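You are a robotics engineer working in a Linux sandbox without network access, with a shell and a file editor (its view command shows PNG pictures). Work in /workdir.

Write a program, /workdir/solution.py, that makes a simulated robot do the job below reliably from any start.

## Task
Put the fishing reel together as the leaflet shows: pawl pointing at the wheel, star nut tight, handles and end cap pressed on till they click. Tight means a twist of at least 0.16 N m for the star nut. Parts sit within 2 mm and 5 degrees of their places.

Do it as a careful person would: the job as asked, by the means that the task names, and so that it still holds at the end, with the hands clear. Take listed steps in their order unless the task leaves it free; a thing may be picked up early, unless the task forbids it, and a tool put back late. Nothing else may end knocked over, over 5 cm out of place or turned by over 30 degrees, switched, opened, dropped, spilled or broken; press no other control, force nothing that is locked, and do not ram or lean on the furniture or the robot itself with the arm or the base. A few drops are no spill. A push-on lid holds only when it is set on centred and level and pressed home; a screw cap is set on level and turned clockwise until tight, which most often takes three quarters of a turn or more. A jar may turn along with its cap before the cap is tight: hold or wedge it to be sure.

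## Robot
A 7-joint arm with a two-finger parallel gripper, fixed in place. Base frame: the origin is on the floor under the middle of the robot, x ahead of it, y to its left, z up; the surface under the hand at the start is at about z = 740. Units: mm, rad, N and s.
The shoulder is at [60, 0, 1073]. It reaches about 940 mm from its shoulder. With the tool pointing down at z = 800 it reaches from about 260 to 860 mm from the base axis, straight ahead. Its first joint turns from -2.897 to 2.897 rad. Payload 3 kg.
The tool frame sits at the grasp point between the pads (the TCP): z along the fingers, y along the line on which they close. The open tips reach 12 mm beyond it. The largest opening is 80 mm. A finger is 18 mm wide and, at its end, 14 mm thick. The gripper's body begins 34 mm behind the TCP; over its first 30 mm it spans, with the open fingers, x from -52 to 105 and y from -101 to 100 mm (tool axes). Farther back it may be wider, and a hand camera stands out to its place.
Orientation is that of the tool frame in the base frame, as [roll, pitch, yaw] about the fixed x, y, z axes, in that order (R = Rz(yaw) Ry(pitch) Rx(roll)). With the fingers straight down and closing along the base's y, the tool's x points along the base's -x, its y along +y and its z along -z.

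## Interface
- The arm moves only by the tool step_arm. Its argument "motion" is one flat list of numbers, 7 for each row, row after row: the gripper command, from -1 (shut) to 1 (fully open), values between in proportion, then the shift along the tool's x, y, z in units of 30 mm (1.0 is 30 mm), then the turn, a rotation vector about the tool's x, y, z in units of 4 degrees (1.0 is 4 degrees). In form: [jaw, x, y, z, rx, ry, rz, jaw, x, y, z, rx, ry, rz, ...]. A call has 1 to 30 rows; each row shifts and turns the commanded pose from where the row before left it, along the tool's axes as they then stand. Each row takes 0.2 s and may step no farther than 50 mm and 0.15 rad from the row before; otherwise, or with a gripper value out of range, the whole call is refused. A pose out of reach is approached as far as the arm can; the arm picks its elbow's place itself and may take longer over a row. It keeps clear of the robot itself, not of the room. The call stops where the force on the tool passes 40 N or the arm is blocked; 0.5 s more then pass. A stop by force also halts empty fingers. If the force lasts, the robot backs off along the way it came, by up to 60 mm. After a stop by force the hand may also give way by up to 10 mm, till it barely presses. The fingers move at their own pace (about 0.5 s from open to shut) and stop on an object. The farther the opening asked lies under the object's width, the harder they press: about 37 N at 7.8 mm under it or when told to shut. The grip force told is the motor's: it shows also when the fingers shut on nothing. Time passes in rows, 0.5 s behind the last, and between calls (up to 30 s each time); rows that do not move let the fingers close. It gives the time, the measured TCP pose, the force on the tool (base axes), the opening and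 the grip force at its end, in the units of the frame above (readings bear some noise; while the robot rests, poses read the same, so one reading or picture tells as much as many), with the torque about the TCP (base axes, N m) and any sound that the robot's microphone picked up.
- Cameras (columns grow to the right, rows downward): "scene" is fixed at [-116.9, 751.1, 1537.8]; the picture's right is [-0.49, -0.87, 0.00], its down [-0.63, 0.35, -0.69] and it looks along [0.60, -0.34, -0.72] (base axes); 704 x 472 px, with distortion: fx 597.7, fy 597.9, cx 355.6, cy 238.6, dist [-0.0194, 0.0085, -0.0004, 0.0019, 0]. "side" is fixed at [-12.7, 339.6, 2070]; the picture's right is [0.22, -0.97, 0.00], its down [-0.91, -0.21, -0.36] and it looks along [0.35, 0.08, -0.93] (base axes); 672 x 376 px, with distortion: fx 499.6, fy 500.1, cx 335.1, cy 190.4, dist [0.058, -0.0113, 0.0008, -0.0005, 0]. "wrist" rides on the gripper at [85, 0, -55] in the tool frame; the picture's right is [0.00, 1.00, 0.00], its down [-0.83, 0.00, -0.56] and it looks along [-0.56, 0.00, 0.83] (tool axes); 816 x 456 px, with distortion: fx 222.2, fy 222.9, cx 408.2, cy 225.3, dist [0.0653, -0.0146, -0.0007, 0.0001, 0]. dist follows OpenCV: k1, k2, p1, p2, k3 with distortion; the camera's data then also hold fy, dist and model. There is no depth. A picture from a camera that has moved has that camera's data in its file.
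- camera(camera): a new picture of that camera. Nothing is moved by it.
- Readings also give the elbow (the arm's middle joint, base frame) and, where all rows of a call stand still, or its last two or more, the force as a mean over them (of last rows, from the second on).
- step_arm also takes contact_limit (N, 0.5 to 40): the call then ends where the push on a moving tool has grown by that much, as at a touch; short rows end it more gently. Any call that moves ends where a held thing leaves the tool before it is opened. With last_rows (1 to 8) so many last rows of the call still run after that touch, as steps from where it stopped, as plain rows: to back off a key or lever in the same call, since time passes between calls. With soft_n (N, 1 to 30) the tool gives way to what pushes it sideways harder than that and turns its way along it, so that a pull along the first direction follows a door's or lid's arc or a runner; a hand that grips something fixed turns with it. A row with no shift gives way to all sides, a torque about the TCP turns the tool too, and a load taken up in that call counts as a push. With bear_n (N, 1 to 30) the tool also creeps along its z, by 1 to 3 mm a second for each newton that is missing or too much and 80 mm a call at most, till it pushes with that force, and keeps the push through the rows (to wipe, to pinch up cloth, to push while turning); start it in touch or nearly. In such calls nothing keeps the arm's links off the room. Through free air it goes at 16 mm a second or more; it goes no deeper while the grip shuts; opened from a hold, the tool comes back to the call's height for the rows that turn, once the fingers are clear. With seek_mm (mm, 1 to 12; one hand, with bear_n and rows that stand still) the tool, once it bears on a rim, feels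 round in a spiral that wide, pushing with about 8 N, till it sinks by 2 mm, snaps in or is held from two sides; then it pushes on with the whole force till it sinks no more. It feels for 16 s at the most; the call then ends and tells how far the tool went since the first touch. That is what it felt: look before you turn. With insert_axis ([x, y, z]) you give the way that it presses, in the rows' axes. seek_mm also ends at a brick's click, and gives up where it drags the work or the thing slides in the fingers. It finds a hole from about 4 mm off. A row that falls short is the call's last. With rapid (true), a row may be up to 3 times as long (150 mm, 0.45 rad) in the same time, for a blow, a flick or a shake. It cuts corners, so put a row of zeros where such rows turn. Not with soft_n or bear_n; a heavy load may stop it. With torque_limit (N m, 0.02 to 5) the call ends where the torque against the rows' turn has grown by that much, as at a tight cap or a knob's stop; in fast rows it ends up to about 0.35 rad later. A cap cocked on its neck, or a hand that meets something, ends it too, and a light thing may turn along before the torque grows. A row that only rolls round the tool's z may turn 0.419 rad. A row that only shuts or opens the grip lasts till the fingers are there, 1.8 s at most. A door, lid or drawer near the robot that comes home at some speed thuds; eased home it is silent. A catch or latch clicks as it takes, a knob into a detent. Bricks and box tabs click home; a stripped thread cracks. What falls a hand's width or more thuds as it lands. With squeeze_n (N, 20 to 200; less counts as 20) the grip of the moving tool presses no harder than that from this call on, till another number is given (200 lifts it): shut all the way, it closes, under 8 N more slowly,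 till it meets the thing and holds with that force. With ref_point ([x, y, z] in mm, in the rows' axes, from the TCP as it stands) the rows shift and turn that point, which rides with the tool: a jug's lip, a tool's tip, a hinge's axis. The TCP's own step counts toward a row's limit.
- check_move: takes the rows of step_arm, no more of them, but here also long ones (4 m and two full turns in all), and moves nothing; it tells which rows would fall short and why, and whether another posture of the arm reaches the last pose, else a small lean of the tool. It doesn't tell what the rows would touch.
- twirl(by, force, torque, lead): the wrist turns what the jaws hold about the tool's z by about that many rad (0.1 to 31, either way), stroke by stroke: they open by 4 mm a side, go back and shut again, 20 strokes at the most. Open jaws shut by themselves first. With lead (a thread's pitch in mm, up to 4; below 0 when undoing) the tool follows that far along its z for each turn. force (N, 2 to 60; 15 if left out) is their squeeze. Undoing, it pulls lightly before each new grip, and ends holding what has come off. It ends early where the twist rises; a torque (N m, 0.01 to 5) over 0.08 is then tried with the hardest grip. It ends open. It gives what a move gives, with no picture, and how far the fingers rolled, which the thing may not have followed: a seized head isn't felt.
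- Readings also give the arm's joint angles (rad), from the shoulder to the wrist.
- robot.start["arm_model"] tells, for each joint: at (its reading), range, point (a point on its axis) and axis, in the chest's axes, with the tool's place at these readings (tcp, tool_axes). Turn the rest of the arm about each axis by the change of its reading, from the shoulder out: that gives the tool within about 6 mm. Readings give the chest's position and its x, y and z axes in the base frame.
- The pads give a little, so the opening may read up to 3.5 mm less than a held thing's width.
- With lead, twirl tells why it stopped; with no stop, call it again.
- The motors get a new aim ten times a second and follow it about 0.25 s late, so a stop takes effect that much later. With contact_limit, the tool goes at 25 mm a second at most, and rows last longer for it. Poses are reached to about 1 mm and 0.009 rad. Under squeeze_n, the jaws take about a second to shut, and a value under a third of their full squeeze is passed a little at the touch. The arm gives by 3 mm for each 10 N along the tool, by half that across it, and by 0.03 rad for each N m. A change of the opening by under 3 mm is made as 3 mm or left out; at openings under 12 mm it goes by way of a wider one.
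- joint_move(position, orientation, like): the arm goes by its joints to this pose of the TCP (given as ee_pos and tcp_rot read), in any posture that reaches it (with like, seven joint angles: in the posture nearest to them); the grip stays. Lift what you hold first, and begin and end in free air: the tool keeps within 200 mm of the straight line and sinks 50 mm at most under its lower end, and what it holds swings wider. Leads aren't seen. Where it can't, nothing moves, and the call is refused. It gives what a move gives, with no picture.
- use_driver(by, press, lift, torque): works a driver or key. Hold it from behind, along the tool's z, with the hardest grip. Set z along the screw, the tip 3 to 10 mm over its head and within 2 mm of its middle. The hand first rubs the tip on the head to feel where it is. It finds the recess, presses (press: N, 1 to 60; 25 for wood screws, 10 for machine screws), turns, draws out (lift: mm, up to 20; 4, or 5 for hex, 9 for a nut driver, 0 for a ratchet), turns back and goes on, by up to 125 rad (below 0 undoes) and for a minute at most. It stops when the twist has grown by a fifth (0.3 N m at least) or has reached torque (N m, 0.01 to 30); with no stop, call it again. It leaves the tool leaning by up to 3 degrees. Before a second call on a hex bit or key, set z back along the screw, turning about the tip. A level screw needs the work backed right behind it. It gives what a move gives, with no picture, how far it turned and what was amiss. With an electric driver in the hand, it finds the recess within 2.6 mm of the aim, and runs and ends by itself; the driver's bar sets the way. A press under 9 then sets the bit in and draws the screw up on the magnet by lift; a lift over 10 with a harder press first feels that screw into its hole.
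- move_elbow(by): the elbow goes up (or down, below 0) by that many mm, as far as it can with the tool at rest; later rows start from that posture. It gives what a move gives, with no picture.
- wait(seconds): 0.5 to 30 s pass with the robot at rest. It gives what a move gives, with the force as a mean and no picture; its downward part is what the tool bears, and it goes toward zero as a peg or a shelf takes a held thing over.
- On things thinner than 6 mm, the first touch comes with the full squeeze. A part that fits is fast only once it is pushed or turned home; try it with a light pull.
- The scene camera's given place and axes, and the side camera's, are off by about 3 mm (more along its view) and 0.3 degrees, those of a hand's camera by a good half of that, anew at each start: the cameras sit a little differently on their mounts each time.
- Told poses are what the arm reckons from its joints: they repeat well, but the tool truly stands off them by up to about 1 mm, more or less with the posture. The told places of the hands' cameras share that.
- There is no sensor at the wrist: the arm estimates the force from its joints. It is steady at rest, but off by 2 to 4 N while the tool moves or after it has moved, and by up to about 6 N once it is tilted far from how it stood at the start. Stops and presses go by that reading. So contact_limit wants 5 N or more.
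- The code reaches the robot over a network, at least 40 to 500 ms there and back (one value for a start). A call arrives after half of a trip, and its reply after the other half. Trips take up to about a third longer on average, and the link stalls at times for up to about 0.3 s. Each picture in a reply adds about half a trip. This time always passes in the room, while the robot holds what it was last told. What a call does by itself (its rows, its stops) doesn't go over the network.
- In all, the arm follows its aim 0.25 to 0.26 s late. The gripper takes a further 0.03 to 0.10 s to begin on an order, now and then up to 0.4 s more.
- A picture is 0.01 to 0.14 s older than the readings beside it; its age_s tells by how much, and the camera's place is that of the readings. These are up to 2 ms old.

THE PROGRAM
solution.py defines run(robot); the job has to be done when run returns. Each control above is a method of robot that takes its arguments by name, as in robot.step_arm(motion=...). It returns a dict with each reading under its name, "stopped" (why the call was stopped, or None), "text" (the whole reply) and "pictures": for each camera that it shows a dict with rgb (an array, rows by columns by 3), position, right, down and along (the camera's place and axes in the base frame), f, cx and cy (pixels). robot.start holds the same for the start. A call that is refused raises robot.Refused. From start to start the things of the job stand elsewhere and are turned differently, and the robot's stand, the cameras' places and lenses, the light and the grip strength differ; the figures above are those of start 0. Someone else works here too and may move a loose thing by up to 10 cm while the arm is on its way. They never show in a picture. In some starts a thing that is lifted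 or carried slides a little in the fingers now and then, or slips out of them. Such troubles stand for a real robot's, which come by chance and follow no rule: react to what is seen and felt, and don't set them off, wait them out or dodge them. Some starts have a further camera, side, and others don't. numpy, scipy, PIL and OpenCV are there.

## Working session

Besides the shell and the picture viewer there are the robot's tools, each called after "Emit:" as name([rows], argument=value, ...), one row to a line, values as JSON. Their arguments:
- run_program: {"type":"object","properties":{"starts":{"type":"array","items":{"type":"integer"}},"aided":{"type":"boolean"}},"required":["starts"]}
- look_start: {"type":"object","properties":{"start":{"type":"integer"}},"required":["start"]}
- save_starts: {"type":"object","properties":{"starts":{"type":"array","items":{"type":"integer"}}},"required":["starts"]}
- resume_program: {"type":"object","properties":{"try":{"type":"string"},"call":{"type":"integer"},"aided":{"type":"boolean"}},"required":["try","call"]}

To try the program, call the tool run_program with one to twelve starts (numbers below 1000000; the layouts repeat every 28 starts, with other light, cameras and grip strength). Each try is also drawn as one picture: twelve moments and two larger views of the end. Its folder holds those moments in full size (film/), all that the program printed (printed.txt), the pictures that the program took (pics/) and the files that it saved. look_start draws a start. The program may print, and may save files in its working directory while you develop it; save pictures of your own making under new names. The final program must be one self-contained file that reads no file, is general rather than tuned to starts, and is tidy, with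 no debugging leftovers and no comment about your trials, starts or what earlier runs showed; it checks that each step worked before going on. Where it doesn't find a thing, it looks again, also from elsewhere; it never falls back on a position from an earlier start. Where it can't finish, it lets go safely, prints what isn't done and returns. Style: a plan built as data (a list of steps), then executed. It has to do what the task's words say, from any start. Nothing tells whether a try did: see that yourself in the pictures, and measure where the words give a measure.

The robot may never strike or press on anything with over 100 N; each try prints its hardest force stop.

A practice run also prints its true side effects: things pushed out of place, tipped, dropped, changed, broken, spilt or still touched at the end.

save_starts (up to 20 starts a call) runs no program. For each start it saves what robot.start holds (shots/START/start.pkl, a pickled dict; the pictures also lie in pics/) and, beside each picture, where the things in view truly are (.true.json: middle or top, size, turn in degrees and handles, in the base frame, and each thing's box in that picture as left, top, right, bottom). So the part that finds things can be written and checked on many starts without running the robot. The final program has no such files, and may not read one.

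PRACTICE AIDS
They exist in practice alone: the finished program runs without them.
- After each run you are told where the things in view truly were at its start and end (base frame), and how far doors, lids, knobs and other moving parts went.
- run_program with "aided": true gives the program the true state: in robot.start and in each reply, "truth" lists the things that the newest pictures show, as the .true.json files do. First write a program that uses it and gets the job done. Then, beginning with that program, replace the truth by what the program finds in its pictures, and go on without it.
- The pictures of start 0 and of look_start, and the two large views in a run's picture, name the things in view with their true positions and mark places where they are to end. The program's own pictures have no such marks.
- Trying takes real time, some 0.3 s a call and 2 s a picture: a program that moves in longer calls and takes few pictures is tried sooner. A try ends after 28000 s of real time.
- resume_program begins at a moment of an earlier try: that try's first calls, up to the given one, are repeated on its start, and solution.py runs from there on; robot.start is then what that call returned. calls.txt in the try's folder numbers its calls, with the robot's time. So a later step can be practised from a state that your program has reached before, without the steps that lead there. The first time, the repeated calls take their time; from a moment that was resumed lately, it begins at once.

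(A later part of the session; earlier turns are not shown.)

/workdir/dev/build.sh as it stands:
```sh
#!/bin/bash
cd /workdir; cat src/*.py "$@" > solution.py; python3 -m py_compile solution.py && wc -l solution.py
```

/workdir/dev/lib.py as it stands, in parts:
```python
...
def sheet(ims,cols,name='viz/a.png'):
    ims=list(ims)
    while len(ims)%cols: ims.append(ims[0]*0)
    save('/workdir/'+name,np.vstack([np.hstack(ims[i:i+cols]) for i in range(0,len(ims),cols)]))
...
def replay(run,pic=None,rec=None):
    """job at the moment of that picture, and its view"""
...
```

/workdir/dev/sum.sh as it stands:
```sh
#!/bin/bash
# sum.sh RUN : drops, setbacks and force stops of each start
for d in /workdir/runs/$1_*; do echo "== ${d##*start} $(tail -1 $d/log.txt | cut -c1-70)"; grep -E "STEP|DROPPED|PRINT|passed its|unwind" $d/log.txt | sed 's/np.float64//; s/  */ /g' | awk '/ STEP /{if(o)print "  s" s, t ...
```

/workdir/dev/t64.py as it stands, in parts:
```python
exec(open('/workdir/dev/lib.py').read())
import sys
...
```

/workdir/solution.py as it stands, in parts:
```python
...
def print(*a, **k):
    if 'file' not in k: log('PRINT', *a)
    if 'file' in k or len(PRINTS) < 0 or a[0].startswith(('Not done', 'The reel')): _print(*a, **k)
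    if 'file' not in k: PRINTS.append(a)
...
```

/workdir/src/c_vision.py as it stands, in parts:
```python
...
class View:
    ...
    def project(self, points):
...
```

Emit:
run_program(starts=[179,180,181,182,183,184,185,186,187,188,189,190], aided=true)

```text
start 179: the program ran to its end; ended at 1072 s after 592 calls; force stops 0; side effects: none; picture: runs/054_start179/film.png
truly, at the start (base frame, mm): toothed click wheel middle [484.0, 104.0, 745.0], turned -102.0 degrees; ball bearing middle [690.0, 290.0, 759.0], turned -90.0 degrees; wooden spool middle [580.0, -294.0, 763.0], turned -16.0 degrees; ball bearing middle [690.0, 190.0, 759.0], turned -90.0 degrees; leather drag washer middle [695.0, 246.0, 756.0], turned -90.0 degrees; black drag collar middle [521.0, 182.0, 744.0], turned 43.0 degrees; red pawl middle [385.0, 191.0, 746.0], turned 38.0 degrees; star nut middle [477.0, 310.0, 746.0], turned -147.0 degrees; brass end cap middle [649.0, -104.0, 749.0], turned 133.0 degrees; cream handle middle [526.0, -157.0, 751.0], turned -52.0 degrees; cream handle middle [442.0, -306.0, 751.0], turned 22.0 degrees
truly, at the end (base frame, mm): toothed click wheel middle [650.0, 20.0, 785.0], turned -107.0 degrees; ball bearing middle [650.0, 20.0, 839.0], turned -173.0 degrees; wooden spool middle [650.0, 20.0, 818.0], turned -92.0 degrees; ball bearing middle [650.0, 20.0, 794.0], turned -95.0 degrees; leather drag washer middle [650.0, 20.0, 845.0], turned 162.0 degrees; black drag collar middle [650.0, 20.0, 851.0], turned 35.0 degrees; red pawl middle [650.0, -15.0, 782.0], turned -91.0 degrees; star nut middle [650.0, 20.0, 863.0], turned -170.0 degrees; brass end cap middle [650.0, 20.0, 880.0], turned 86.0 degrees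; cream handle middle [648.0, -34.0, 840.0], turned -10.0 degrees; cream handle middle [652.0, 74.0, 840.0], turned 143.0 degrees
The reel is put together.
clock 1071.5 real 1120 cpu 128

start 180: the program ran to its end; ended at 992 s after 563 calls; force stops 0; side effects: none; picture: runs/054_start180/film.png
truly, at the start (base frame, mm): toothed click wheel middle [651.0, 227.0, 745.0], turned 49.0 degrees; ball bearing middle [740.0, 290.0, 759.0], turned -90.0 degrees; wooden spool middle [704.0, -322.0, 763.0], turned 95.0 degrees; ball bearing middle [740.0, 190.0, 759.0], turned -90.0 degrees; leather drag washer middle [754.0, 245.0, 757.0], turned -84.0 degrees; black drag collar middle [824.0, 97.0, 744.0], turned -89.0 degrees; red pawl middle [573.0, 80.0, 746.0], turned 158.0 degrees; star nut middle [474.0, 265.0, 746.0], turned 32.0 degrees; brass end cap middle [660.0, -177.0, 749.0], turned -70.0 degrees; cream handle middle [600.0, -200.0, 751.0], turned 100.0 degrees; cream handle middle [462.0, -247.0, 751.0], turned 19.0 degrees
truly, at the end (base frame, mm): toothed click wheel middle [700.0, 20.0, 785.0], turned 47.0 degrees; ball bearing middle [700.0, 20.0, 839.0], turned -2.0 degrees; wooden spool middle [700.0, 19.0, 818.0], turned 89.0 degrees; ball bearing middle [700.0, 20.0, 794.0], turned -94.0 degrees; leather drag washer middle [700.0, 20.0, 844.0], turned 40.0 degrees; black drag collar middle [700.0, 20.0, 851.0], turned -93.0 degrees; red pawl middle [700.0, -15.0, 782.0], turned -91.0 degrees; star nut middle [700.0, 20.0, 863.0], turned 61.0 degrees; brass end cap middle [700.0, 20.0, 880.0], turned -69.0 degrees; cream handle middle [700.0, -35.0, 840.0], turned -122.0 degrees; cream handle middle [701.0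, 73.0, 840.0], turned -128.0 degrees
The reel is put together.
clock 992.1 real 1019 cpu 116

start 181: the program ran to its end; ended at 1066 s after 612 calls; force stops 0; side effects: none; picture: runs/054_start181/film.png
truly, at the start (base frame, mm): toothed click wheel middle [627.0, 135.0, 745.0], turned -171.0 degrees; ball bearing middle [690.0, 240.0, 759.0], turned -90.0 degrees; wooden spool middle [684.0, -317.0, 763.0], turned -165.0 degrees; ball bearing middle [690.0, 140.0, 759.0], turned -90.0 degrees; leather drag washer middle [701.0, 189.0, 757.0], turned -90.0 degrees; black drag collar middle [502.0, 94.0, 744.0], turned 6.0 degrees; red pawl middle [568.0, 113.0, 746.0], turned 86.0 degrees; star nut middle [586.0, 288.0, 746.0], turned -32.0 degrees; brass end cap middle [522.0, -193.0, 749.0], turned -125.0 degrees; cream handle middle [543.0, -306.0, 751.0], turned 22.0 degrees; cream handle middle [450.0, -284.0, 751.0], turned 100.0 degrees
truly, at the end (base frame, mm): toothed click wheel middle [650.0, -30.0, 785.0], turned 173.0 degrees; ball bearing middle [650.0, -30.0, 794.0], turned -177.0 degrees; wooden spool middle [650.0, -30.0, 818.0], turned -90.0 degrees; ball bearing middle [650.0, -30.0, 839.0], turned -25.0 degrees; leather drag washer middle [650.0, -30.0, 845.0], turned -9.0 degrees; black drag collar middle [650.0, -30.0, 851.0], turned 6.0 degrees; red pawl middle [649.0, -64.0, 782.0], turned -90.0 degrees; star nut middle [650.0, -30.0, 862.0], turned -60.0 degrees; brass end cap middle [650.0, -30.0, 880.0], turned -119.0 degrees; cream handle middle [650.0, -84.0, 840.0], turned -108.0 degrees; cream handle middle [651.0, 24.0, 840.0], turned -45.0 degrees
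The reel is put together.
clock 1065.6 real 1092 cpu 120

start 182: the program ran to its end; ended at 1050 s after 594 calls; force stops 0; side effects: none; picture: runs/054_start182/film.png
truly, at the start (base frame, mm): toothed click wheel middle [584.0, 219.0, 745.0], turned -81.0 degrees; ball bearing middle [740.0, 340.0, 759.0], turned -90.0 degrees; wooden spool middle [644.0, -309.0, 763.0], turned -23.0 degrees; ball bearing middle [740.0, 240.0, 759.0], turned -90.0 degrees; leather drag washer middle [740.0, 290.0, 757.0], turned -90.0 degrees; black drag collar middle [668.0, 234.0, 744.0], turned 158.0 degrees; red pawl middle [512.0, 232.0, 746.0], turned 119.0 degrees; star nut middle [650.0, 482.0, 746.0], turned 131.0 degrees; brass end cap middle [694.0, -81.0, 749.0], turned 56.0 degrees; cream handle middle [582.0, -15.0, 751.0], turned 159.0 degrees; cream handle middle [605.0, -154.0, 751.0], turned -49.0 degrees
truly, at the end (base frame, mm): toothed click wheel middle [700.0, 70.0, 785.0], turned -93.0 degrees; ball bearing middle [700.0, 70.0, 839.0], turned -155.0 degrees; wooden spool middle [700.0, 69.0, 817.0], turned -90.0 degrees; ball bearing middle [700.0, 70.0, 794.0], turned -174.0 degrees; leather drag washer middle [699.0, 70.0, 845.0], turned -94.0 degrees; black drag collar middle [700.0, 70.0, 851.0], turned 46.0 degrees; red pawl middle [700.0, 35.0, 782.0], turned -90.0 degrees; star nut middle [700.0, 70.0, 863.0], turned 131.0 degrees; brass end cap middle [700.0, 70.0, 880.0], turned 156.0 degrees; cream handle middle [700.0, 123.0, 840.0], turned 55.0 degrees; cream handle middle [701.0, 15.0, 840.0], turned -120.0 degrees
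The reel is put together.
clock 1050.1 real 1111 cpu 137

start 183: the program ran to its end; ended at 974 s after 591 calls; force stops 0; side effects: none; picture: runs/054_start183/film.png
truly, at the start (base frame, mm): toothed click wheel middle [670.0, 74.0, 745.0], turned 36.0 degrees; ball bearing middle [740.0, 190.0, 759.0], turned -90.0 degrees; wooden spool middle [823.0, -419.0, 763.0], turned 44.0 degrees; ball bearing middle [740.0, 90.0, 759.0], turned -90.0 degrees; leather drag washer middle [740.0, 140.0, 757.0], turned -90.0 degrees; black drag collar middle [557.0, -75.0, 744.0], turned -69.0 degrees; red pawl middle [585.0, 70.0, 746.0], turned 90.0 degrees; star nut middle [475.0, 154.0, 746.0], turned 102.0 degrees; brass end cap middle [539.0, -172.0, 749.0], turned 95.0 degrees; cream handle middle [475.0, -125.0, 751.0], turned 177.0 degrees; cream handle middle [619.0, -373.0, 751.0], turned -50.0 degrees
truly, at the end (base frame, mm): toothed click wheel middle [700.0, -80.0, 785.0], turned 28.0 degrees; ball bearing middle [700.0, -80.0, 838.0], turned -105.0 degrees; wooden spool middle [700.0, -80.0, 818.0], turned -91.0 degrees; ball bearing middle [700.0, -80.0, 794.0], turned -134.0 degrees; leather drag washer middle [700.0, -79.0, 844.0], turned -90.0 degrees; black drag collar middle [700.0, -80.0, 851.0], turned -69.0 degrees; red pawl middle [700.0, -115.0, 782.0], turned -89.0 degrees; star nut middle [700.0, -80.0, 863.0], turned 110.0 degrees; brass end cap middle [700.0, -80.0, 880.0], turned -159.0 degrees; cream handle middle [700.0, -134.0, 840.0], turned -96.0 degrees; cream handle middle [701.0, -26.0, 840.0], turned -128.0 degrees
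The reel is put together.
clock 974.4 real 1038 cpu 112

start 184: the program ran to its end; ended at 2128 s after 1054 calls; force stops 0; side effects: none; picture: runs/054_start184/film.png
truly, at the start (base frame, mm): toothed click wheel middle [392.0, 452.0, 745.0], turned 148.0 degrees; ball bearing middle [429.0, 688.0, 758.0], turned -46.0 degrees; wooden spool middle [781.0, 274.0, 763.0], turned 63.0 degrees; ball bearing middle [495.0, 622.0, 759.0], turned -45.0 degrees; leather drag washer middle [463.0, 660.0, 757.0], turned -46.0 degrees; black drag collar middle [385.0, 598.0, 744.0], turned -163.0 degrees; red pawl middle [475.0, 425.0, 746.0], turned 114.0 degrees; star nut middle [295.0, 429.0, 746.0], turned 59.0 degrees; brass end cap middle [646.0, 240.0, 749.0], turned -43.0 degrees; cream handle middle [666.0, 180.0, 751.0], turned -59.0 degrees; cream handle middle [547.0, 152.0, 751.0], turned 107.0 degrees
truly, at the end (base frame, mm): toothed click wheel middle [587.0, 473.0, 785.0], turned 175.0 degrees; ball bearing middle [588.0, 473.0, 838.0], turned -136.0 degrees; wooden spool middle [587.0, 474.0, 818.0], turned 136.0 degrees; ball bearing middle [587.0, 473.0, 794.0], turned -76.0 degrees; leather drag washer middle [587.0, 473.0, 844.0], turned -63.0 degrees; black drag collar middle [587.0, 473.0, 851.0], turned -165.0 degrees; red pawl middle [611.0, 449.0, 782.0], turned -45.0 degrees; star nut middle [587.0, 474.0, 862.0], turned 40.0 degrees; brass end cap middle [646.0, 240.0, 749.0], turned -43.0 degrees; cream handle middle [434.0, 796.0, 751.0], turned -30.0 degrees; cream handle middle [626.0, 436.0, 840.0], turned -84.0 degrees
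Not done: handle on the left pin, end cap on the spindle
clock 2127.7 real 1919 cpu 422

start 185: the program ran to its end; ended at 1172 s after 644 calls; force stops 0; side effects: none; picture: runs/054_start185/film.png
truly, at the start (base frame, mm): toothed click wheel middle [565.0, 138.0, 745.0], turned 146.0 degrees; ball bearing middle [690.0, 290.0, 759.0], turned -90.0 degrees; wooden spool middle [396.0, -61.0, 763.0], turned -169.0 degrees; ball bearing middle [690.0, 190.0, 759.0], turned -90.0 degrees; leather drag washer middle [695.0, 246.0, 756.0], turned -86.0 degrees; black drag collar middle [521.0, 50.0, 744.0], turned 30.0 degrees; red pawl middle [486.0, 184.0, 746.0], turned -114.0 degrees; star nut middle [384.0, 94.0, 746.0], turned 7.0 degrees; brass end cap middle [527.0, -2.0, 749.0], turned 179.0 degrees; cream handle middle [631.0, -133.0, 751.0], turned 44.0 degrees; cream handle middle [702.0, -270.0, 751.0], turned -136.0 degrees
truly, at the end (base frame, mm): toothed click wheel middle [650.0, 20.0, 785.0], turned 162.0 degrees; ball bearing middle [650.0, 20.0, 794.0], turned -126.0 degrees; wooden spool middle [650.0, 20.0, 818.0], turned -91.0 degrees; ball bearing middle [650.0, 20.0, 839.0], turned -109.0 degrees; leather drag washer middle [650.0, 20.0, 845.0], turned 85.0 degrees; black drag collar middle [650.0, 20.0, 851.0], turned 45.0 degrees; red pawl middle [650.0, -15.0, 782.0], turned -91.0 degrees; star nut middle [650.0, 20.0, 863.0], turned 0.0 degrees; brass end cap middle [650.0, 20.0, 880.0], turned -86.0 degrees; cream handle middle [651.0, 74.0, 839.0], turned -3.0 degrees; cream handle middle [650.0, -34.0, 840.0], turned -128.0 degrees
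The reel is put together.
clock 1172.2 real 1144 cpu 132

start 186: the program ran to its end; ended at 1079 s after 599 calls; force stops 0; side effects: none; picture: runs/054_start186/film.png
truly, at the start (base frame, mm): toothed click wheel middle [514.0, 133.0, 745.0], turned 12.0 degrees; ball bearing middle [690.0, 240.0, 759.0], turned -90.0 degrees; wooden spool middle [610.0, -228.0, 763.0], turned -175.0 degrees; ball bearing middle [690.0, 140.0, 759.0], turned -90.0 degrees; leather drag washer middle [696.0, 191.0, 757.0], turned -84.0 degrees; black drag collar middle [520.0, 324.0, 744.0], turned 118.0 degrees; red pawl middle [514.0, 58.0, 746.0], turned 125.0 degrees; star nut middle [594.0, 253.0, 746.0], turned -118.0 degrees; brass end cap middle [486.0, -20.0, 749.0], turned -88.0 degrees; cream handle middle [470.0, -185.0, 751.0], turned 175.0 degrees; cream handle middle [487.0, -317.0, 751.0], turned -40.0 degrees
truly, at the end (base frame, mm): toothed click wheel middle [650.0, -30.0, 785.0], turned 9.0 degrees; ball bearing middle [650.0, -30.0, 794.0], turned -177.0 degrees; wooden spool middle [650.0, -30.0, 817.0], turned -91.0 degrees; ball bearing middle [651.0, -30.0, 839.0], turned -120.0 degrees; leather drag washer middle [650.0, -29.0, 845.0], turned -99.0 degrees; black drag collar middle [650.0, -29.0, 851.0], turned 89.0 degrees; red pawl middle [649.0, -65.0, 782.0], turned -89.0 degrees; star nut middle [650.0, -30.0, 862.0], turned -179.0 degrees; brass end cap middle [650.0, -30.0, 880.0], turned -89.0 degrees; cream handle middle [649.0, -84.0, 840.0], turned -121.0 degrees; cream handle middle [651.0, 24.0, 840.0], turned 98.0 degrees
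The reel is put together.
clock 1078.9 real 1085 cpu 111

start 187: the program ran to its end; ended at 1152 s after 687 calls; force stops 0; side effects: none; picture: runs/054_start187/film.png
truly, at the start (base frame, mm): toothed click wheel middle [423.0, 573.0, 745.0], turned -63.0 degrees; ball bearing middle [389.0, 728.0, 759.0], turned -45.0 degrees; wooden spool middle [720.0, 357.0, 763.0], turned -28.0 degrees; ball bearing middle [460.0, 658.0, 759.0], turned -45.0 degrees; leather drag washer middle [424.0, 693.0, 757.0], turned -45.0 degrees; black drag collar middle [257.0, 464.0, 744.0], turned -160.0 degrees; red pawl middle [369.0, 451.0, 746.0], turned 70.0 degrees; star nut middle [329.0, 594.0, 746.0], turned -75.0 degrees; brass end cap middle [432.0, 257.0, 749.0], turned -142.0 degrees; cream handle middle [612.0, 235.0, 751.0], turned -72.0 degrees; cream handle middle [635.0, 162.0, 751.0], turned -68.0 degrees
truly, at the end (base frame, mm): toothed click wheel middle [552.0, 509.0, 785.0], turned -115.0 degrees; ball bearing middle [552.0, 509.0, 794.0], turned -55.0 degrees; wooden spool middle [552.0, 509.0, 818.0], turned -44.0 degrees; ball bearing middle [552.0, 510.0, 839.0], turned -71.0 degrees; leather drag washer middle [551.0, 509.0, 845.0], turned -55.0 degrees; black drag collar middle [551.0, 509.0, 851.0], turned -175.0 degrees; red pawl middle [576.0, 484.0, 782.0], turned -47.0 degrees; star nut middle [552.0, 509.0, 863.0], turned -80.0 degrees; brass end cap middle [552.0, 509.0, 880.0], turned -129.0 degrees; cream handle middle [591.0, 471.0, 840.0], turned -84.0 degrees; cream handle middle [513.0, 546.0, 840.0], turned -134.0 degrees
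The reel is put together.
clock 1152.4 real 1245 cpu 183

start 188: the program ran to its end; ended at 980 s after 551 calls; force stops 0; side effects: none; picture: runs/054_start188/film.png
truly, at the start (base frame, mm): toothed click wheel middle [329.0, 514.0, 745.0], turned 25.0 degrees; ball bearing middle [389.0, 728.0, 759.0], turned -45.0 degrees; wooden spool middle [727.0, 417.0, 763.0], turned 48.0 degrees; ball bearing middle [460.0, 658.0, 759.0], turned -45.0 degrees; leather drag washer middle [424.0, 693.0, 757.0], turned -45.0 degrees; black drag collar middle [489.0, 708.0, 744.0], turned -26.0 degrees; red pawl middle [358.0, 420.0, 746.0], turned -59.0 degrees; star nut middle [175.0, 629.0, 746.0], turned 175.0 degrees; brass end cap middle [427.0, 370.0, 749.0], turned -158.0 degrees; cream handle middle [537.0, 342.0, 751.0], turned -161.0 degrees; cream handle middle [575.0, 271.0, 751.0], turned -68.0 degrees
truly, at the end (base frame, mm): toothed click wheel middle [552.0, 509.0, 785.0], turned 15.0 degrees; ball bearing middle [552.0, 509.0, 839.0], turned 101.0 degrees; wooden spool middle [552.0, 509.0, 818.0], turned 134.0 degrees; ball bearing middle [552.0, 509.0, 794.0], turned -49.0 degrees; leather drag washer middle [551.0, 509.0, 845.0], turned -56.0 degrees; black drag collar middle [551.0, 510.0, 851.0], turned 73.0 degrees; red pawl middle [576.0, 485.0, 782.0], turned -43.0 degrees; star nut middle [552.0, 509.0, 863.0], turned 170.0 degrees; brass end cap middle [552.0, 509.0, 880.0], turned -167.0 degrees; cream handle middle [590.0, 470.0, 840.0], turned -24.0 degrees; cream handle middle [515.0, 548.0, 840.0], turned 149.0 degrees
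The reel is put together.
clock 980.3 real 988 cpu 93

start 189: the program ran to its end; ended at 1141 s after 651 calls; force stops 0; side effects: none; picture: runs/054_start189/film.png
truly, at the start (base frame, mm): toothed click wheel middle [296.0, 583.0, 745.0], turned 164.0 degrees; ball bearing middle [318.0, 799.0, 759.0], turned -45.0 degrees; wooden spool middle [710.0, 396.0, 763.0], turned -35.0 degrees; ball bearing middle [389.0, 728.0, 759.0], turned -45.0 degrees; leather drag washer middle [356.0, 767.0, 757.0], turned -51.0 degrees; black drag collar middle [276.0, 670.0, 744.0], turned -125.0 degrees; red pawl middle [265.0, 489.0, 746.0], turned -180.0 degrees; star nut middle [127.0, 790.0, 746.0], turned 104.0 degrees; brass end cap middle [464.0, 428.0, 749.0], turned 130.0 degrees; cream handle middle [481.0, 364.0, 751.0], turned 50.0 degrees; cream handle middle [630.0, 269.0, 751.0], turned -70.0 degrees
truly, at the end (base frame, mm): toothed click wheel middle [481.0, 580.0, 785.0], turned 102.0 degrees; ball bearing middle [481.0, 580.0, 839.0], turned -70.0 degrees; wooden spool middle [482.0, 580.0, 817.0], turned -45.0 degrees; ball bearing middle [481.0, 580.0, 794.0], turned -54.0 degrees; leather drag washer middle [481.0, 580.0, 845.0], turned -60.0 degrees; black drag collar middle [481.0, 580.0, 851.0], turned -136.0 degrees; red pawl middle [506.0, 555.0, 782.0], turned -43.0 degrees; star nut middle [481.0, 580.0, 863.0], turned 52.0 degrees; brass end cap middle [481.0, 580.0, 880.0], turned -172.0 degrees; cream handle middle [520.0, 542.0, 840.0], turned -84.0 degrees; cream handle middle [444.0, 618.0, 840.0], turned -73.0 degrees
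The reel is put together.
clock 1140.8 real 1152 cpu 148

start 190: the program ran to its end; ended at 4519 s after 1027 calls; force stops 0; side effects: none; picture: runs/054_start190/film.png
truly, at the start (base frame, mm): toothed click wheel middle [533.0, 104.0, 745.0], turned -62.0 degrees; ball bearing middle [690.0, 240.0, 759.0], turned -90.0 degrees; wooden spool middle [771.0, -357.0, 763.0], turned 96.0 degrees; ball bearing middle [690.0, 148.0, 758.0], turned -94.0 degrees; leather drag washer middle [698.0, 195.0, 757.0], turned -100.0 degrees; black drag collar middle [445.0, 194.0, 744.0], turned -69.0 degrees; red pawl middle [607.0, 161.0, 746.0], turned 133.0 degrees; star nut middle [494.0, 262.0, 746.0], turned -111.0 degrees; brass end cap middle [457.0, -165.0, 749.0], turned 65.0 degrees; cream handle middle [557.0, -157.0, 751.0], turned -81.0 degrees; cream handle middle [428.0, -243.0, 751.0], turned 175.0 degrees
truly, at the end (base frame, mm): toothed click wheel middle [650.0, -30.0, 785.0], turned -28.0 degrees; ball bearing middle [650.0, -30.0, 794.0], turned -148.0 degrees; wooden spool middle [650.0, -30.0, 817.0], turned 96.0 degrees; ball bearing middle [650.0, -30.0, 838.0], turned 167.0 degrees; leather drag washer middle [649.0, -30.0, 844.0], turned 79.0 degrees; black drag collar middle [649.0, -30.0, 850.0], turned -85.0 degrees; red pawl middle [650.0, -65.0, 782.0], turned -89.0 degrees; star nut middle [600.0, 68.0, 761.0], turned -135.0 degrees; brass end cap middle [457.0, -165.0, 749.0], turned 65.0 degrees; cream handle middle [557.0, -157.0, 751.0], turned -81.0 degrees; cream handle middle [428.0, -243.0, 751.0], turned 175.0 degrees; reel leaflet middle [868.0, -35.0, 873.0], turned -94.0 degrees
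Not done: star nut on the spindle, handle on the right pin, handle on the left pin, end cap on the spindle
clock 4519.3 real 7230 cpu 5326
```

```bash
cd /workdir && W=260 dev/sum.sh 054 | grep -A8 -E "== (184|190)" | cut -c1-260; grep -n "DROPPED" runs/054_start184/log.txt runs/054_start190/log.txt | cut -c1-200
```

```text
== 184 1054 p282 2128s PRINT Not done: handle on the left pin, end cap on the
  s0 27s-125s  DROP click wheel  [([519, 468, 781], 0)]; click wheel slipped ou;
  s7 447s-679s  DROP star nut  [([295, 429, 746], 0)]; star nut slipped out o;
  s9 737s-2128s  DROP handle  [([434, 796, 751], 86), ([626, 436, 840], 0)]; handle slipped out of ; no handle is seen; no handle is seen; UNWIND; no handle is seen; UNWIND; no handle is seen; handle is out of reach; no handle is seen; handle is out of reach; 
== 185 644 p108 1172s PRINT The reel is put together.
  s0 26s-125s  DROP click wheel  [([597, 94, 775], 0)]; click wheel slipped ou;
  s5 354s-487s  DROP washer  [([697, 267, 750], 0)]; washer slipped out of ; washer slipped out of ;
  s6 487s-553s  DROP collar  [([521, 53, 744], 0)]; collar slipped out of ;
  s7 553s-797s  star nut slipped out o;
--
== 190 1027 p286 4519s PRINT Not done: star nut on the spindle, handle on the
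  s2 107s-193s  DROP bearing  [([662, 37, 780], 0), ([690, 148, 758], 28)]; bearing slipped out of;
  s5 329s-398s  DROP washer  [([697, 239, 757], 180)]; washer slipped out of ;
  s7 428s-4519s  DROP star nut  [([600, 68, 761], 59)]; star nut slipped out o; no star nut is seen; no star nut is seen; fingers did not close ; no star nut is seen; UNWIND; fingers did not close ; fingers did not close ; fingers did not close ; Setback('gave
runs/054_start184/log.txt:10: 35 p9 68s DROPPED click wheel [519.2 467.2 902. ] [([519.0, 468.0, 781.0], 0)]
runs/054_start184/log.txt:182:280 p46 468s DROPPED star nut [295.6 429.4 830.5] [([295.0, 429.0, 746.0], 0)]
runs/054_start184/log.txt:248:374 p62 769s DROPPED handle [552.1 482.8 912. ] [([434.0, 796.0, 751.0], 86), ([626.0, 436.0, 840.0], 0)]
runs/054_start190/log.txt:40: 82 p17 133s DROPPED bearing [659.9  36.4 901.9] [([662.0, 37.0, 780.0], 0), ([690.0, 148.0, 758.0], 28)]
runs/054_start190/log.txt:142:224 p40 355s DROPPED washer [697.  193.  816.7] [([697.0, 239.0, 757.0], 180)]
runs/054_start190/log.txt:188:286 p52 451s DROPPED star nut [604.6  53.8 900.9] [([600.0, 68.0, 761.0], 59)]
```

```bash
cd /workdir && awk '/STEP 9/{f=1} f' runs/054_start184/log.txt | grep -v "plan grasp None" | head -70 | cut -c1-170
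```

```text
355 p59 737s STEP 9 handle on the left pin
356 p59 737s   plan grasp [664.2 187.  757.1 120.8 -25.5] (True,)
358 p60 743s   measure handle 1 0.69 [667.6 180.3 751.4] lean 87 ERR [1.6 0.3 0.4] tilt 88 dyaw 0
359 p60 743s   plan grasp [664.  186.3 757.1 121.1 -25.5] (True,)
363 p60 752s    step_ [663.5 186.2 755.1] F [-0.8  0.3  1.4] w 32.8 stopped in row 6: TOUCH  
366 p60 757s   took w 21.4
367 p60 757s   plan viewing [587.9 473.1 926.   60.    0. ] 
369 p61 761s   base [587.8 473.2 740. ] 45.2
369 p61 761s   spool [0.8 0.7] [90.8] [91]
370 p61 761s   plan mounting [545.7 512.  846.6 -20.   62.2] 
371 p61 765s   release [  3.2 -28.1  71.5]
374 p62 769s DROPPED handle [552.1 482.8 912. ] [([434.0, 796.0, 751.0], 86), ([626.0, 436.0, 840.0], 0)]
374 p62 769s PRINT handle on the left pin: the handle slipped out of the fingers
375 p62 769s   plan viewing [587.8 473.2 926.   30.    0. ] 
377 p63 771s   base [587.8 473.  740. ] 45.2
377 p63 771s   spool [0.8 0.4] [91.0] [91]
378 p63 771s   plan viewing [548.8 510.6 916.5  30.    0. ] 
380 p64 775s   base [587.7 473.3 740. ] 45.2
380 p64 775s   inspect 0.07 None None
381 p64 775s   plan grasp [552.1 482.8 845.2 -15.   34. ] (True,)
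383 p65 779s   measure handle 1 0.0 [558.5 493.5 834.1] lean 87 ERR [-67.5  57.5  -5.9] tilt 0 dyaw -6
383 p65 779s   plan viewing None 
392 p68 791s   sight {'handle': [[439.0, 811.0, 751.0], [-61.0, 499.0, 741.0]]}
392 p68 791s   plan viewing None 
393 p68 791s   check: would fall short: row 7, 8 (row 7: the arm would meet the robot's body; short by 125.0 mm and 0.0 rad; another posture of the arm reaches the last p
394 p68 791s   check: would fall short: row 6, 7 (row 6: the arm would meet the robot's body; short by 66.0 mm and 0.0 rad; another posture of the arm reaches the last po
395 p68 791s   check: would fall short: row 7, 8 (row 7: the arm would meet the robot's body; short by 55.0 mm and 0.0 rad; another posture of the arm reaches the last po
396 p68 791s   check: would fall short: row 6, 7 (row 6: the arm would meet the robot's body; short by 23.0 mm and 0.0 rad; another posture of the arm reaches the last po
397 p68 791s   check: would fall short: row 6, 7, 8, 9 (row 6: the arm would meet the robot's body; short by 14.0 mm and 0.035 rad; another posture of the arm reaches the
398 p68 791s   check: would fall short: row 8, 9 (row 8: the arm would meet the robot's body; short by 212.0 mm and 0.0 rad; another posture of the arm reaches the last p
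399 p68 791s   check: would fall short: row 6, 7 (row 6: the arm would meet the robot's body; short by 29.0 mm and 0.0 rad; another posture of the arm reaches the last po
400 p68 791s   check: would fall short: row 7 (row 7: the arm would meet the robot's body; short by 52.0 mm and 0.0 rad; another posture of the arm reaches the last pose)
401 p68 791s   check: would fall short: row 8, 9 (row 8: the arm would meet the robot's body; short by 191.0 mm and 0.0 rad; another posture of the arm reaches the last p
402 p68 791s   check: would fall short: row 7 (row 7: the arm would meet the robot's body; short by 58.0 mm and 0.0 rad; another posture of the arm reaches the last pose)
403 p68 791s   plan grasp [-60.8 499.1 763.8 195.   34. ] (True,)
405 p69 805s   measure handle 1 0.24 [-50.3 489.2 751.4] lean 88 ERR [-484.3 -306.8    0.4] tilt 86 dyaw 73
405 p69 805s   measure handle 1 0.29 [-140.   583.   751.4] lean 88 ERR [-574.  -213.     0.4] tilt 86 dyaw -73
405 p69 805s   measure handle 1 0.2 [-108.1  650.   751.4] lean 87 ERR [-542.1 -146.     0.4] tilt 86 dyaw 81
406 p69 805s   plan viewing [-140.   583.   796.4  120.     0. ] 
408 p70 812s   measure handle 2 0.2 [-146.2  575.1  751.4] lean 87 ERR [-580.2 -220.9    0.4] tilt 86 dyaw -116
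408 p70 812s   measure handle 2 0.31 [-114.1  651.   751.4] lean 88 ERR [-548.1 -145.     0.4] tilt 86 dyaw -103
408 p70 812s   measure handle 2 0.29 [-134.3  630.1  751.4] lean 87 ERR [-568.3 -165.9    0.4] tilt 86 dyaw -106
418 p73 832s   sight {'handle': [[-62.0, 706.0, 750.0], [557.0, 439.0, 833.0]]}
419 p73 832s   plan grasp [-46.3 722.2 753.5  44.8   0. ] (False,)
421 p74 839s   measure handle 1 0.21 [-48.6 729.6 751.4] lean 88 ERR [-482.6  -66.4    0.4] tilt 86 dyaw -104
421 p74 839s   measure handle 1 0.0 None
421 p74 839s   measure handle 1 0.24 [-95.1 674.4 751.4] lean 87 ERR [-529.1 -121.6    0.4] tilt 86 dyaw 76
422 p74 839s   plan grasp [534.5 437.6 840.2 183.2 -32.5] (True,)
424 p75 847s   measure handle 1 0.0 [548.1 436.9 838.2] lean 180 ERR [-77.9   0.9  -1.8] tilt 0 dyaw 140
424 p75 847s   measure handle 1 0.33 [493.4 493.9 779.4] lean 87 ERR [-132.6   57.9  -60.6] tilt 0 dyaw -19
425 p75 847s   plan viewing [493.4 493.9 854.4 120.    0. ] 
427 p76 854s   measure handle 2 0.0 [498.4 497.4 783.5] lean 0 ERR [-127.6   61.4  -56.5] tilt 0
427 p76 854s   measure handle 2 0.02 [493.3 471.5 779.4] lean 87 ERR [-132.7   35.5  -60.6] tilt 0 dyaw 132
433 p78 868s   sight {'handle': [[439.0, 811.0, 751.0], [-40.0, 487.0, 751.0]]}
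433 p78 868s   plan viewing None 
434 p78 868s   plan grasp [-55.9 502.3 757.5 135.7 -32.5] (True,)
436 p79 876s   measure handle 1 0.52 [-57.5 493.9 751.4] lean 88 ERR [-491.5 -302.1    0.4] tilt 86 dyaw -105
437 p79 876s   plan viewing [-57.5 493.9 796.4 120.    0. ] 
439 p80 880s   measure handle 2 0.28 [-57.7 493.4 751.4] lean 87 ERR [-491.7 -302.6    0.4] tilt 86 dyaw -106
439 p80 880s   measure handle 2 0.34 [-134.8  624.4  751.4] lean 88 ERR [-568.8 -171.6    0.4] tilt 86 dyaw -104
439 p80 880s   measure handle 2 0.0 None
448 p83 896s   sight {'handle': [[438.0, 808.0, 753.0], [1089.0, 480.0, 752.0]]}
448 p83 896s   plan viewing None 
448 p83 896s   plan viewing None 
457 p86 909s   sight {'handle': [[438.0, 811.0, 751.0], [780.0, 357.0, 751.0]]}
457 p86 909s   plan viewing None 
458 p86 909s   plan grasp [790.4 377.3 756.5  62.2  20. ] (False,)
460 p87 917s   measure handle 1 0.0 [800.5 385.  755.5] lean 0 ERR [174.5 -51.  -84.5] tilt 0
460 p87 917s   measure handle 1 0.1 [903.6 518.3 755.5] lean 0 ERR [277.6  82.3 -84.5] tilt 0
460 p87 917s   measure handle 1 0.28 [769.  441.1 758.9] lean 88 ERR [143.    5.1 -81.1] tilt 0 dyaw -145
```

```bash
cd /workdir && awk '/STEP 7/{f=1} f' runs/054_start190/log.txt | head -70 | cut -c1-170
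```

```text
271 p50 428s STEP 7 star nut on the spindle
272 p50 428s   plan grasp [494.2 261.1 754.7   9.3   0. ] (True,)
274 p51 433s   measure star nut 1 0.96 [494.5 261.7 746.5] lean 0 ERR [ 0.5 -0.3  0.5] tilt 0 dyaw 0.3 yaw 9
275 p51 433s   plan grasp [494.5 261.7 753.5   9.3   0. ] (True,)
281 p51 442s   took w 42.5
282 p51 442s   plan mounting [648.9 -30.5 869.4   0.   -0.1] 
283 p51 448s   release [-44.2  84.3  20.9]
284 p51 449s    step_ [604.6  54.  914.4] F [-0.9  0.7 -0.5] w 53.4  ['heard: thud'] 
286 p52 451s DROPPED star nut [604.6  53.8 900.9] [([600.0, 68.0, 761.0], 59)]
286 p52 451s PRINT star nut on the spindle: the star nut slipped out of the fingers
287 p52 451s   plan viewing [648.8 -30.5 926.    0.    0. ] 
289 p53 454s   base [648.8 -30.7 740. ] -0.1
289 p53 454s   inspect 0.21 None None
290 p53 454s   plan grasp [604.6  53.8 784.9 120.  -24. ] (True,)
292 p54 460s   measure star nut 1 0.17 [601.3  48.4 790. ] lean 87 ERR [  1.3 -19.6  29. ] tilt 59 dyaw 62
292 p54 460s   measure star nut 1 0.2 [601.2  48.4 790. ] lean 87 ERR [  1.2 -19.6  29. ] tilt 59 dyaw 62
292 p54 460s   measure star nut 1 0.31 [507.   60.4 762. ] lean 87 ERR [-93.   -7.6   1. ] tilt 59 dyaw -173
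293 p54 460s   plan viewing [507.   60.4 807.  -30.  -25. ] 
295 p55 475s   measure star nut 2 0.0 [518.7  50.4 762. ] lean 87 ERR [-81.3 -17.6   1. ] tilt 59 dyaw -90
295 p55 475s   measure star nut 2 0.18 [603.6  66.  762. ] lean 88 ERR [ 3.6 -2.   1. ] tilt 59 dyaw 48
295 p55 475s   measure star nut 2 0.06 [640.3 134.4 746.5] lean 0 ERR [ 40.3  66.4 -14.5] tilt 59 dyaw 13.4 yaw -15
304 p58 487s   sight {'star nut': [[601.0, 65.0, 739.0], [424.0, -244.0, 740.0]]}
304 p58 487s   plan grasp None (True,)
304 p58 487s   plan grasp None (False,)
305 p58 487s   plan viewing [601.2  64.9 855.5   0.    0. ] 
307 p59 492s   measure star nut 1 0.11 [596.8  65.1 762. ] lean 87 ERR [-3.2 -2.9  1. ] tilt 59 dyaw 44
307 p59 492s   measure star nut 1 0.35 [719.9 170.3 769.5] lean 88 ERR [119.9 102.3   8.5] tilt 59 dyaw 73
307 p59 492s   measure star nut 1 0.04 [718.6 177.6 754. ] lean 0 ERR [118.6 109.6  -7. ] tilt 59 dyaw 16.7 yaw -15
308 p59 492s   plan viewing [719.9 170.3 814.5   0.    0. ] 
310 p60 510s   measure star nut 2 0.02 [708.6 178.1 762. ] lean 87 ERR [108.6 110.1   1. ] tilt 59 dyaw 45
310 p60 510s   measure star nut 2 0.28 [768.2 139.6 762. ] lean 88 ERR [168.2  71.6   1. ] tilt 59 dyaw -83
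310 p60 510s   measure star nut 2 0.17 [777.8 168.6 762. ] lean 88 ERR [177.8 100.6   1. ] tilt 59 dyaw 25
311 p60 510s   plan grasp [ 424.4 -244.   753.5  -30.8    0. ] (True,)
313 p61 545s   measure star nut 1 0.19 [ 414.3 -235.9  762. ] lean 88 ERR [-185.7 -303.9    1. ] tilt 59 dyaw 39
313 p61 545s   measure star nut 1 0.17 [ 414.4 -236.1  762. ] lean 88 ERR [-185.6 -304.1    1. ] tilt 59 dyaw 39
313 p61 545s   measure star nut 1 0.21 [ 565.1 -191.2  762. ] lean 88 ERR [ -34.9 -259.2    1. ] tilt 59 dyaw -31
314 p61 545s   plan viewing [ 565.1 -191.2  807.   -60.     0. ] 
316 p62 578s   measure star nut 2 0.08 [ 557.6 -178.7  762. ] lean 87 ERR [ -42.4 -246.7    1. ] tilt 59 dyaw -44
316 p62 578s   measure star nut 2 0.12 [ 418.2 -238.9  762. ] lean 87 ERR [-181.8 -306.9    1. ] tilt 59 dyaw 38
316 p62 578s   measure star nut 2 0.15 [ 553.8 -165.9  762. ] lean 87 ERR [ -46.2 -233.9    1. ] tilt 59 dyaw -51
325 p65 619s   sight {'star nut': [[599.0, 66.0, 739.0], [555.0, -163.0, 741.0]]}
325 p65 619s   plan grasp None (True,)
325 p65 619s   plan grasp None (False,)
326 p65 619s   plan viewing [599.   66.4 855.9   0.    0. ] 
328 p66 625s   measure star nut 1 0.1 [596.8  55.9 790. ] lean 88 ERR [ -3.2 -12.1  29. ] tilt 59 dyaw 29
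328 p66 625s   measure star nut 1 0.21 [727.3 156.8 762. ] lean 87 ERR [127.3  88.8   1. ] tilt 59 dyaw 20
328 p66 625s   measure star nut 1 0.32 [720.4 172.4 762. ] lean 88 ERR [120.4 104.4   1. ] tilt 59 dyaw 73
329 p66 625s   plan viewing [720.4 172.4 807.    0.    0. ] 
331 p67 641s   measure star nut 2 0.02 [730.8 165.7 762. ] lean 87 ERR [130.8  97.7   1. ] tilt 59 dyaw -49
331 p67 641s   measure star nut 2 0.0 None
331 p67 641s   measure star nut 2 0.22 [778.3 142.1 762. ] lean 88 ERR [178.3  74.1   1. ] tilt 59 dyaw -42
332 p67 641s   plan grasp [ 554.8 -162.8  754.3   61.7   -0. ] (True,)
334 p68 675s   measure star nut 1 0.2 [ 546.9 -152.1  762. ] lean 87 ERR [ -53.1 -220.1    1. ] tilt 59 dyaw -14
334 p68 675s   measure star nut 1 0.2 [ 552.6 -163.9  777.6] lean 87 ERR [ -47.4 -231.9   16.6] tilt 59 dyaw 156
334 p68 675s   measure star nut 1 0.18 [ 704.1 -243.9  762. ] lean 88 ERR [ 104.1 -311.9    1. ] tilt 59 dyaw 44
335 p68 675s   plan viewing [ 552.6 -163.9  822.6    0.     0. ] 
337 p69 709s   measure star nut 2 0.17 [ 543.3 -161.3  762. ] lean 87 ERR [ -56.7 -229.3    1. ] tilt 59 dyaw -20
337 p69 709s   measure star nut 2 0.13 [ 553.2 -155.8  762. ] lean 87 ERR [ -46.8 -223.8    1. ] tilt 59 dyaw 135
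337 p69 709s   measure star nut 2 0.17 [ 545.6 -160.4  762. ] lean 88 ERR [ -54.4 -228.4    1. ] tilt 59 dyaw -7
343 p71 749s   sight {'star nut': [[561.0, -164.0, 740.0], [881.0, -236.0, 740.0]]}
344 p71 749s   plan grasp [ 561.2 -163.7  753.5   79.8   -0. ] (True,)
346 p72 753s   measure star nut 1 0.23 [ 554.4 -153.4  762. ] lean 88 ERR [ -45.6 -221.4    1. ] tilt 59 dyaw -31
346 p72 753s   measure star nut 1 0.25 [ 552.4 -164.3  774.4] lean 88 ERR [ -47.6 -232.3   13.4] tilt 59 dyaw -32
346 p72 753s   measure star nut 1 0.16 [ 444.9 -241.5  777. ] lean 87 ERR [-155.1 -309.5   16. ] tilt 59 dyaw 40
347 p72 753s   plan viewing [ 552.4 -164.3  819.4    0.     0. ] 
349 p73 788s   measure star nut 2 0.13 [ 557.8 -152.6  746.5] lean 0 ERR [ -42.2 -220.6  -14.5] tilt 59 dyaw 13.4 yaw -15
349 p73 788s   measure star nut 2 0.14 [ 557.6 -164.5  746.5] lean 0 ERR [ -42.4 -232.5  -14.5] tilt 59 dyaw 22.7 yaw -15
349 p73 788s   measure star nut 2 0.15 [ 554.  -147.7  762. ] lean 87 ERR [ -46.  -215.7    1. ] tilt 59 dyaw -33
349 p73 788s   plan grasp None (True,)
349 p73 788s   plan grasp None (False,)
```

```bash
cd /workdir && export OMP_NUM_THREADS=1 && cat dev/t64.py; python3 - <<'E'
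exec(open('/workdir/dev/lib.py').read())
def crop(run,pic,spot,h):
    j,v=replay(run,pic); c=v.project(np.array(spot,float)[None])[0]; k=380/(2*h)
    M=np.array([[-k,0,190+k*c[0]],[0,-k,190+k*c[1]]]); return cv2.warpAffine(v.p['rgb'],M,(380,380),flags=cv2.INTER_CUBIC)
ims=[crop('054_start190',54,(600,68,761),70),crop('054_start190',55,(600,68,761),70),crop('054_start190',59,(600,68,761),70),crop('054_start184',68,(434,796,751),70),crop('054_start184',67,(434,796,751),70),crop('054_start184',66,(434,796,751),70)]
sheet(ims,3)
E
grep -n "434\|43[5-9]\.\|44[0-9]\." runs/054_start184/log.txt | awk -F: '$1>248' | grep -v "sight\|check" | head -30 | cut -c1-170
```

```text
exec(open('/workdir/dev/lib.py').read())
import sys
ims=[]
for a in sys.argv[1:]:
    run,pic=a.split(':'); j,v=replay(run,int(pic)); im=cv2.resize(v.p['rgb'][::-1,::-1],None,fx=.8,fy=.8,interpolation=cv2.INTER_AREA).copy(); cv2.putText(im,a,(5,15),0,.5,(255,255,0),1); ims.append(im)
sheet(ims,2)
289:422 p74 839s   plan grasp [534.5 437.6 840.2 183.2 -32.5] (True,)
290:424 p75 847s   measure handle 1 0.0 [548.1 436.9 838.2] lean 180 ERR [-77.9   0.9  -1.8] tilt 0 dyaw 140
299:434 p78 868s   plan grasp [-55.9 502.3 757.5 135.7 -32.5] (True,)
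320:460 p87 917s   measure handle 1 0.28 [769.  441.1 758.9] lean 88 ERR [143.    5.1 -81.1] tilt 0 dyaw -145
321:461 p87 917s   plan viewing [769.  441.1 868.9  30.   25. ] 
322:463 p88 924s   measure handle 2 0.23 [761.5 449.7 760.3] lean 88 ERR [135.5  13.7 -79.7] tilt 0 dyaw 29
404:565 p122 1129s   measure handle 2 0.11 [ -1.5 777.7 755.5] lean 180 ERR [-435.5  -18.3    4.5] tilt 86 dyaw -15
455:624 p140 1244s   plan grasp [533.8 437.8 840.2 182.6 -32.5] (True,)
456:626 p141 1252s   measure handle 1 0.0 [547.8 437.3 838.2] lean 180 ERR [-78.2   1.3  -1.8] tilt 0 dyaw 73
538:727 p173 1454s   plan grasp [543.1 437.4 845.8  45.   38. ] (True,)
579:774 p189 1554s   measure handle 1 0.13 [596.2 449.8 883.8] lean 0 ERR [-29.8  13.8  43.8] tilt 0
617:819 p204 1640s   measure handle 1 0.06 [604.  434.  838.2] lean 0 ERR [-22.   -2.   -1.8] tilt 0
693:903 p232 1813s   measure handle 2 0.18 [765.5 448.  771.5] lean 180 ERR [139.5  12.  -68.5] tilt 0 dyaw -156
728:946 p246 1895s   plan grasp [530.7 437.5 840.2 183.3 -32.5] (True,)
729:948 p247 1904s   measure handle 1 0.0 [545.7 439.2 838.2] lean 180 ERR [-80.3   3.2  -1.8] tilt 0 dyaw -61
776:1002 p265 2019s   measure handle 2 0.09 [ -7.9 778.1 751.4] lean 88 ERR [-441.9  -17.9    0.4] tilt 86 dyaw -15
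782:1005 p266 2027s   measure handle 1 0.07 [610.5 447.1 838.2] lean 180 ERR [-15.5  11.1  -1.8] tilt 0 dyaw -106
```

View /workdir/viz/a.png

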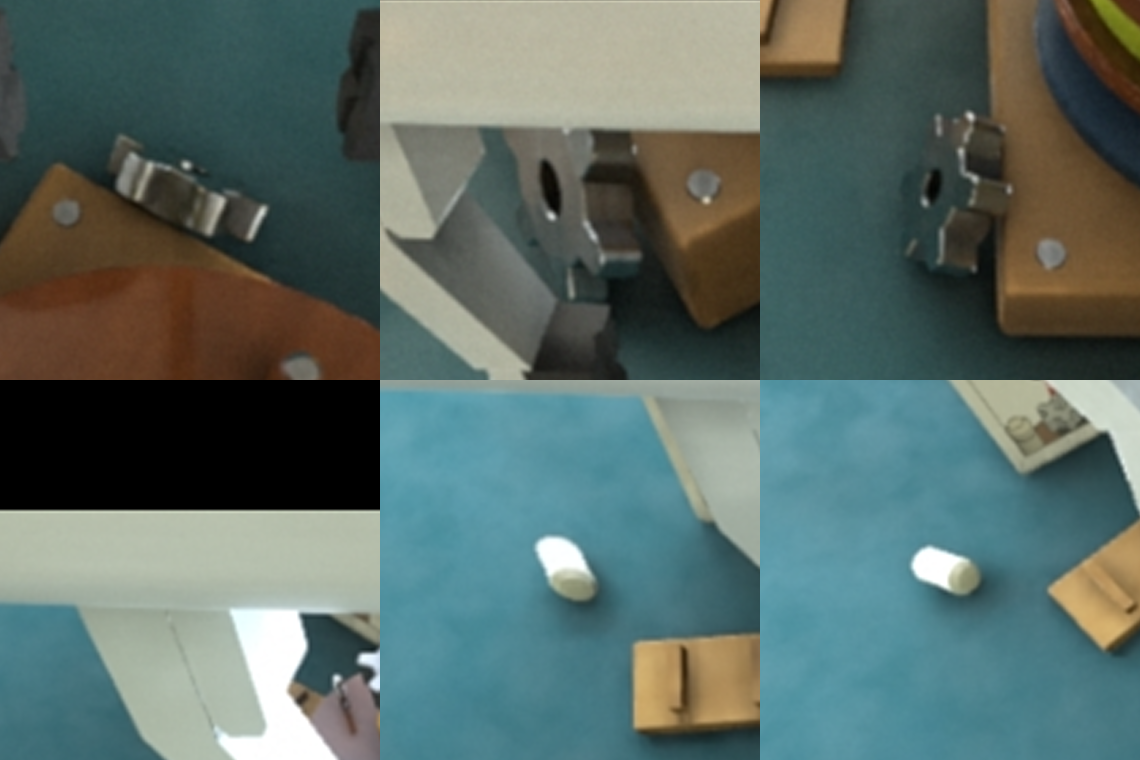

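```bash
cd /workdir && rm -rf dev/src_054 && cp -r src dev/src_054 && dev/build.sh && grep -nE "truth|pickle|open\(|SPY|DROP|log\('" solution.py; grep -c "print(" solution.py; md5sum solution.py; tail -12 solution.py
```

```text
1952 solution.py
4
1ba14021f3422bf31e01b93fc820e803  solution.py

def run(robot):
    job, steps = Job(robot), list(PLAN)
    try:
        job.survey()
        while steps:
            job.perform(steps[0])
            steps.pop(0)
    except Exception as trouble:
        print(f'Stopped: {trouble!r}')
    job.withdraw()
    print('Not done: ' + ', '.join(map(str, steps)) if steps else 'The reel is put together.')
```

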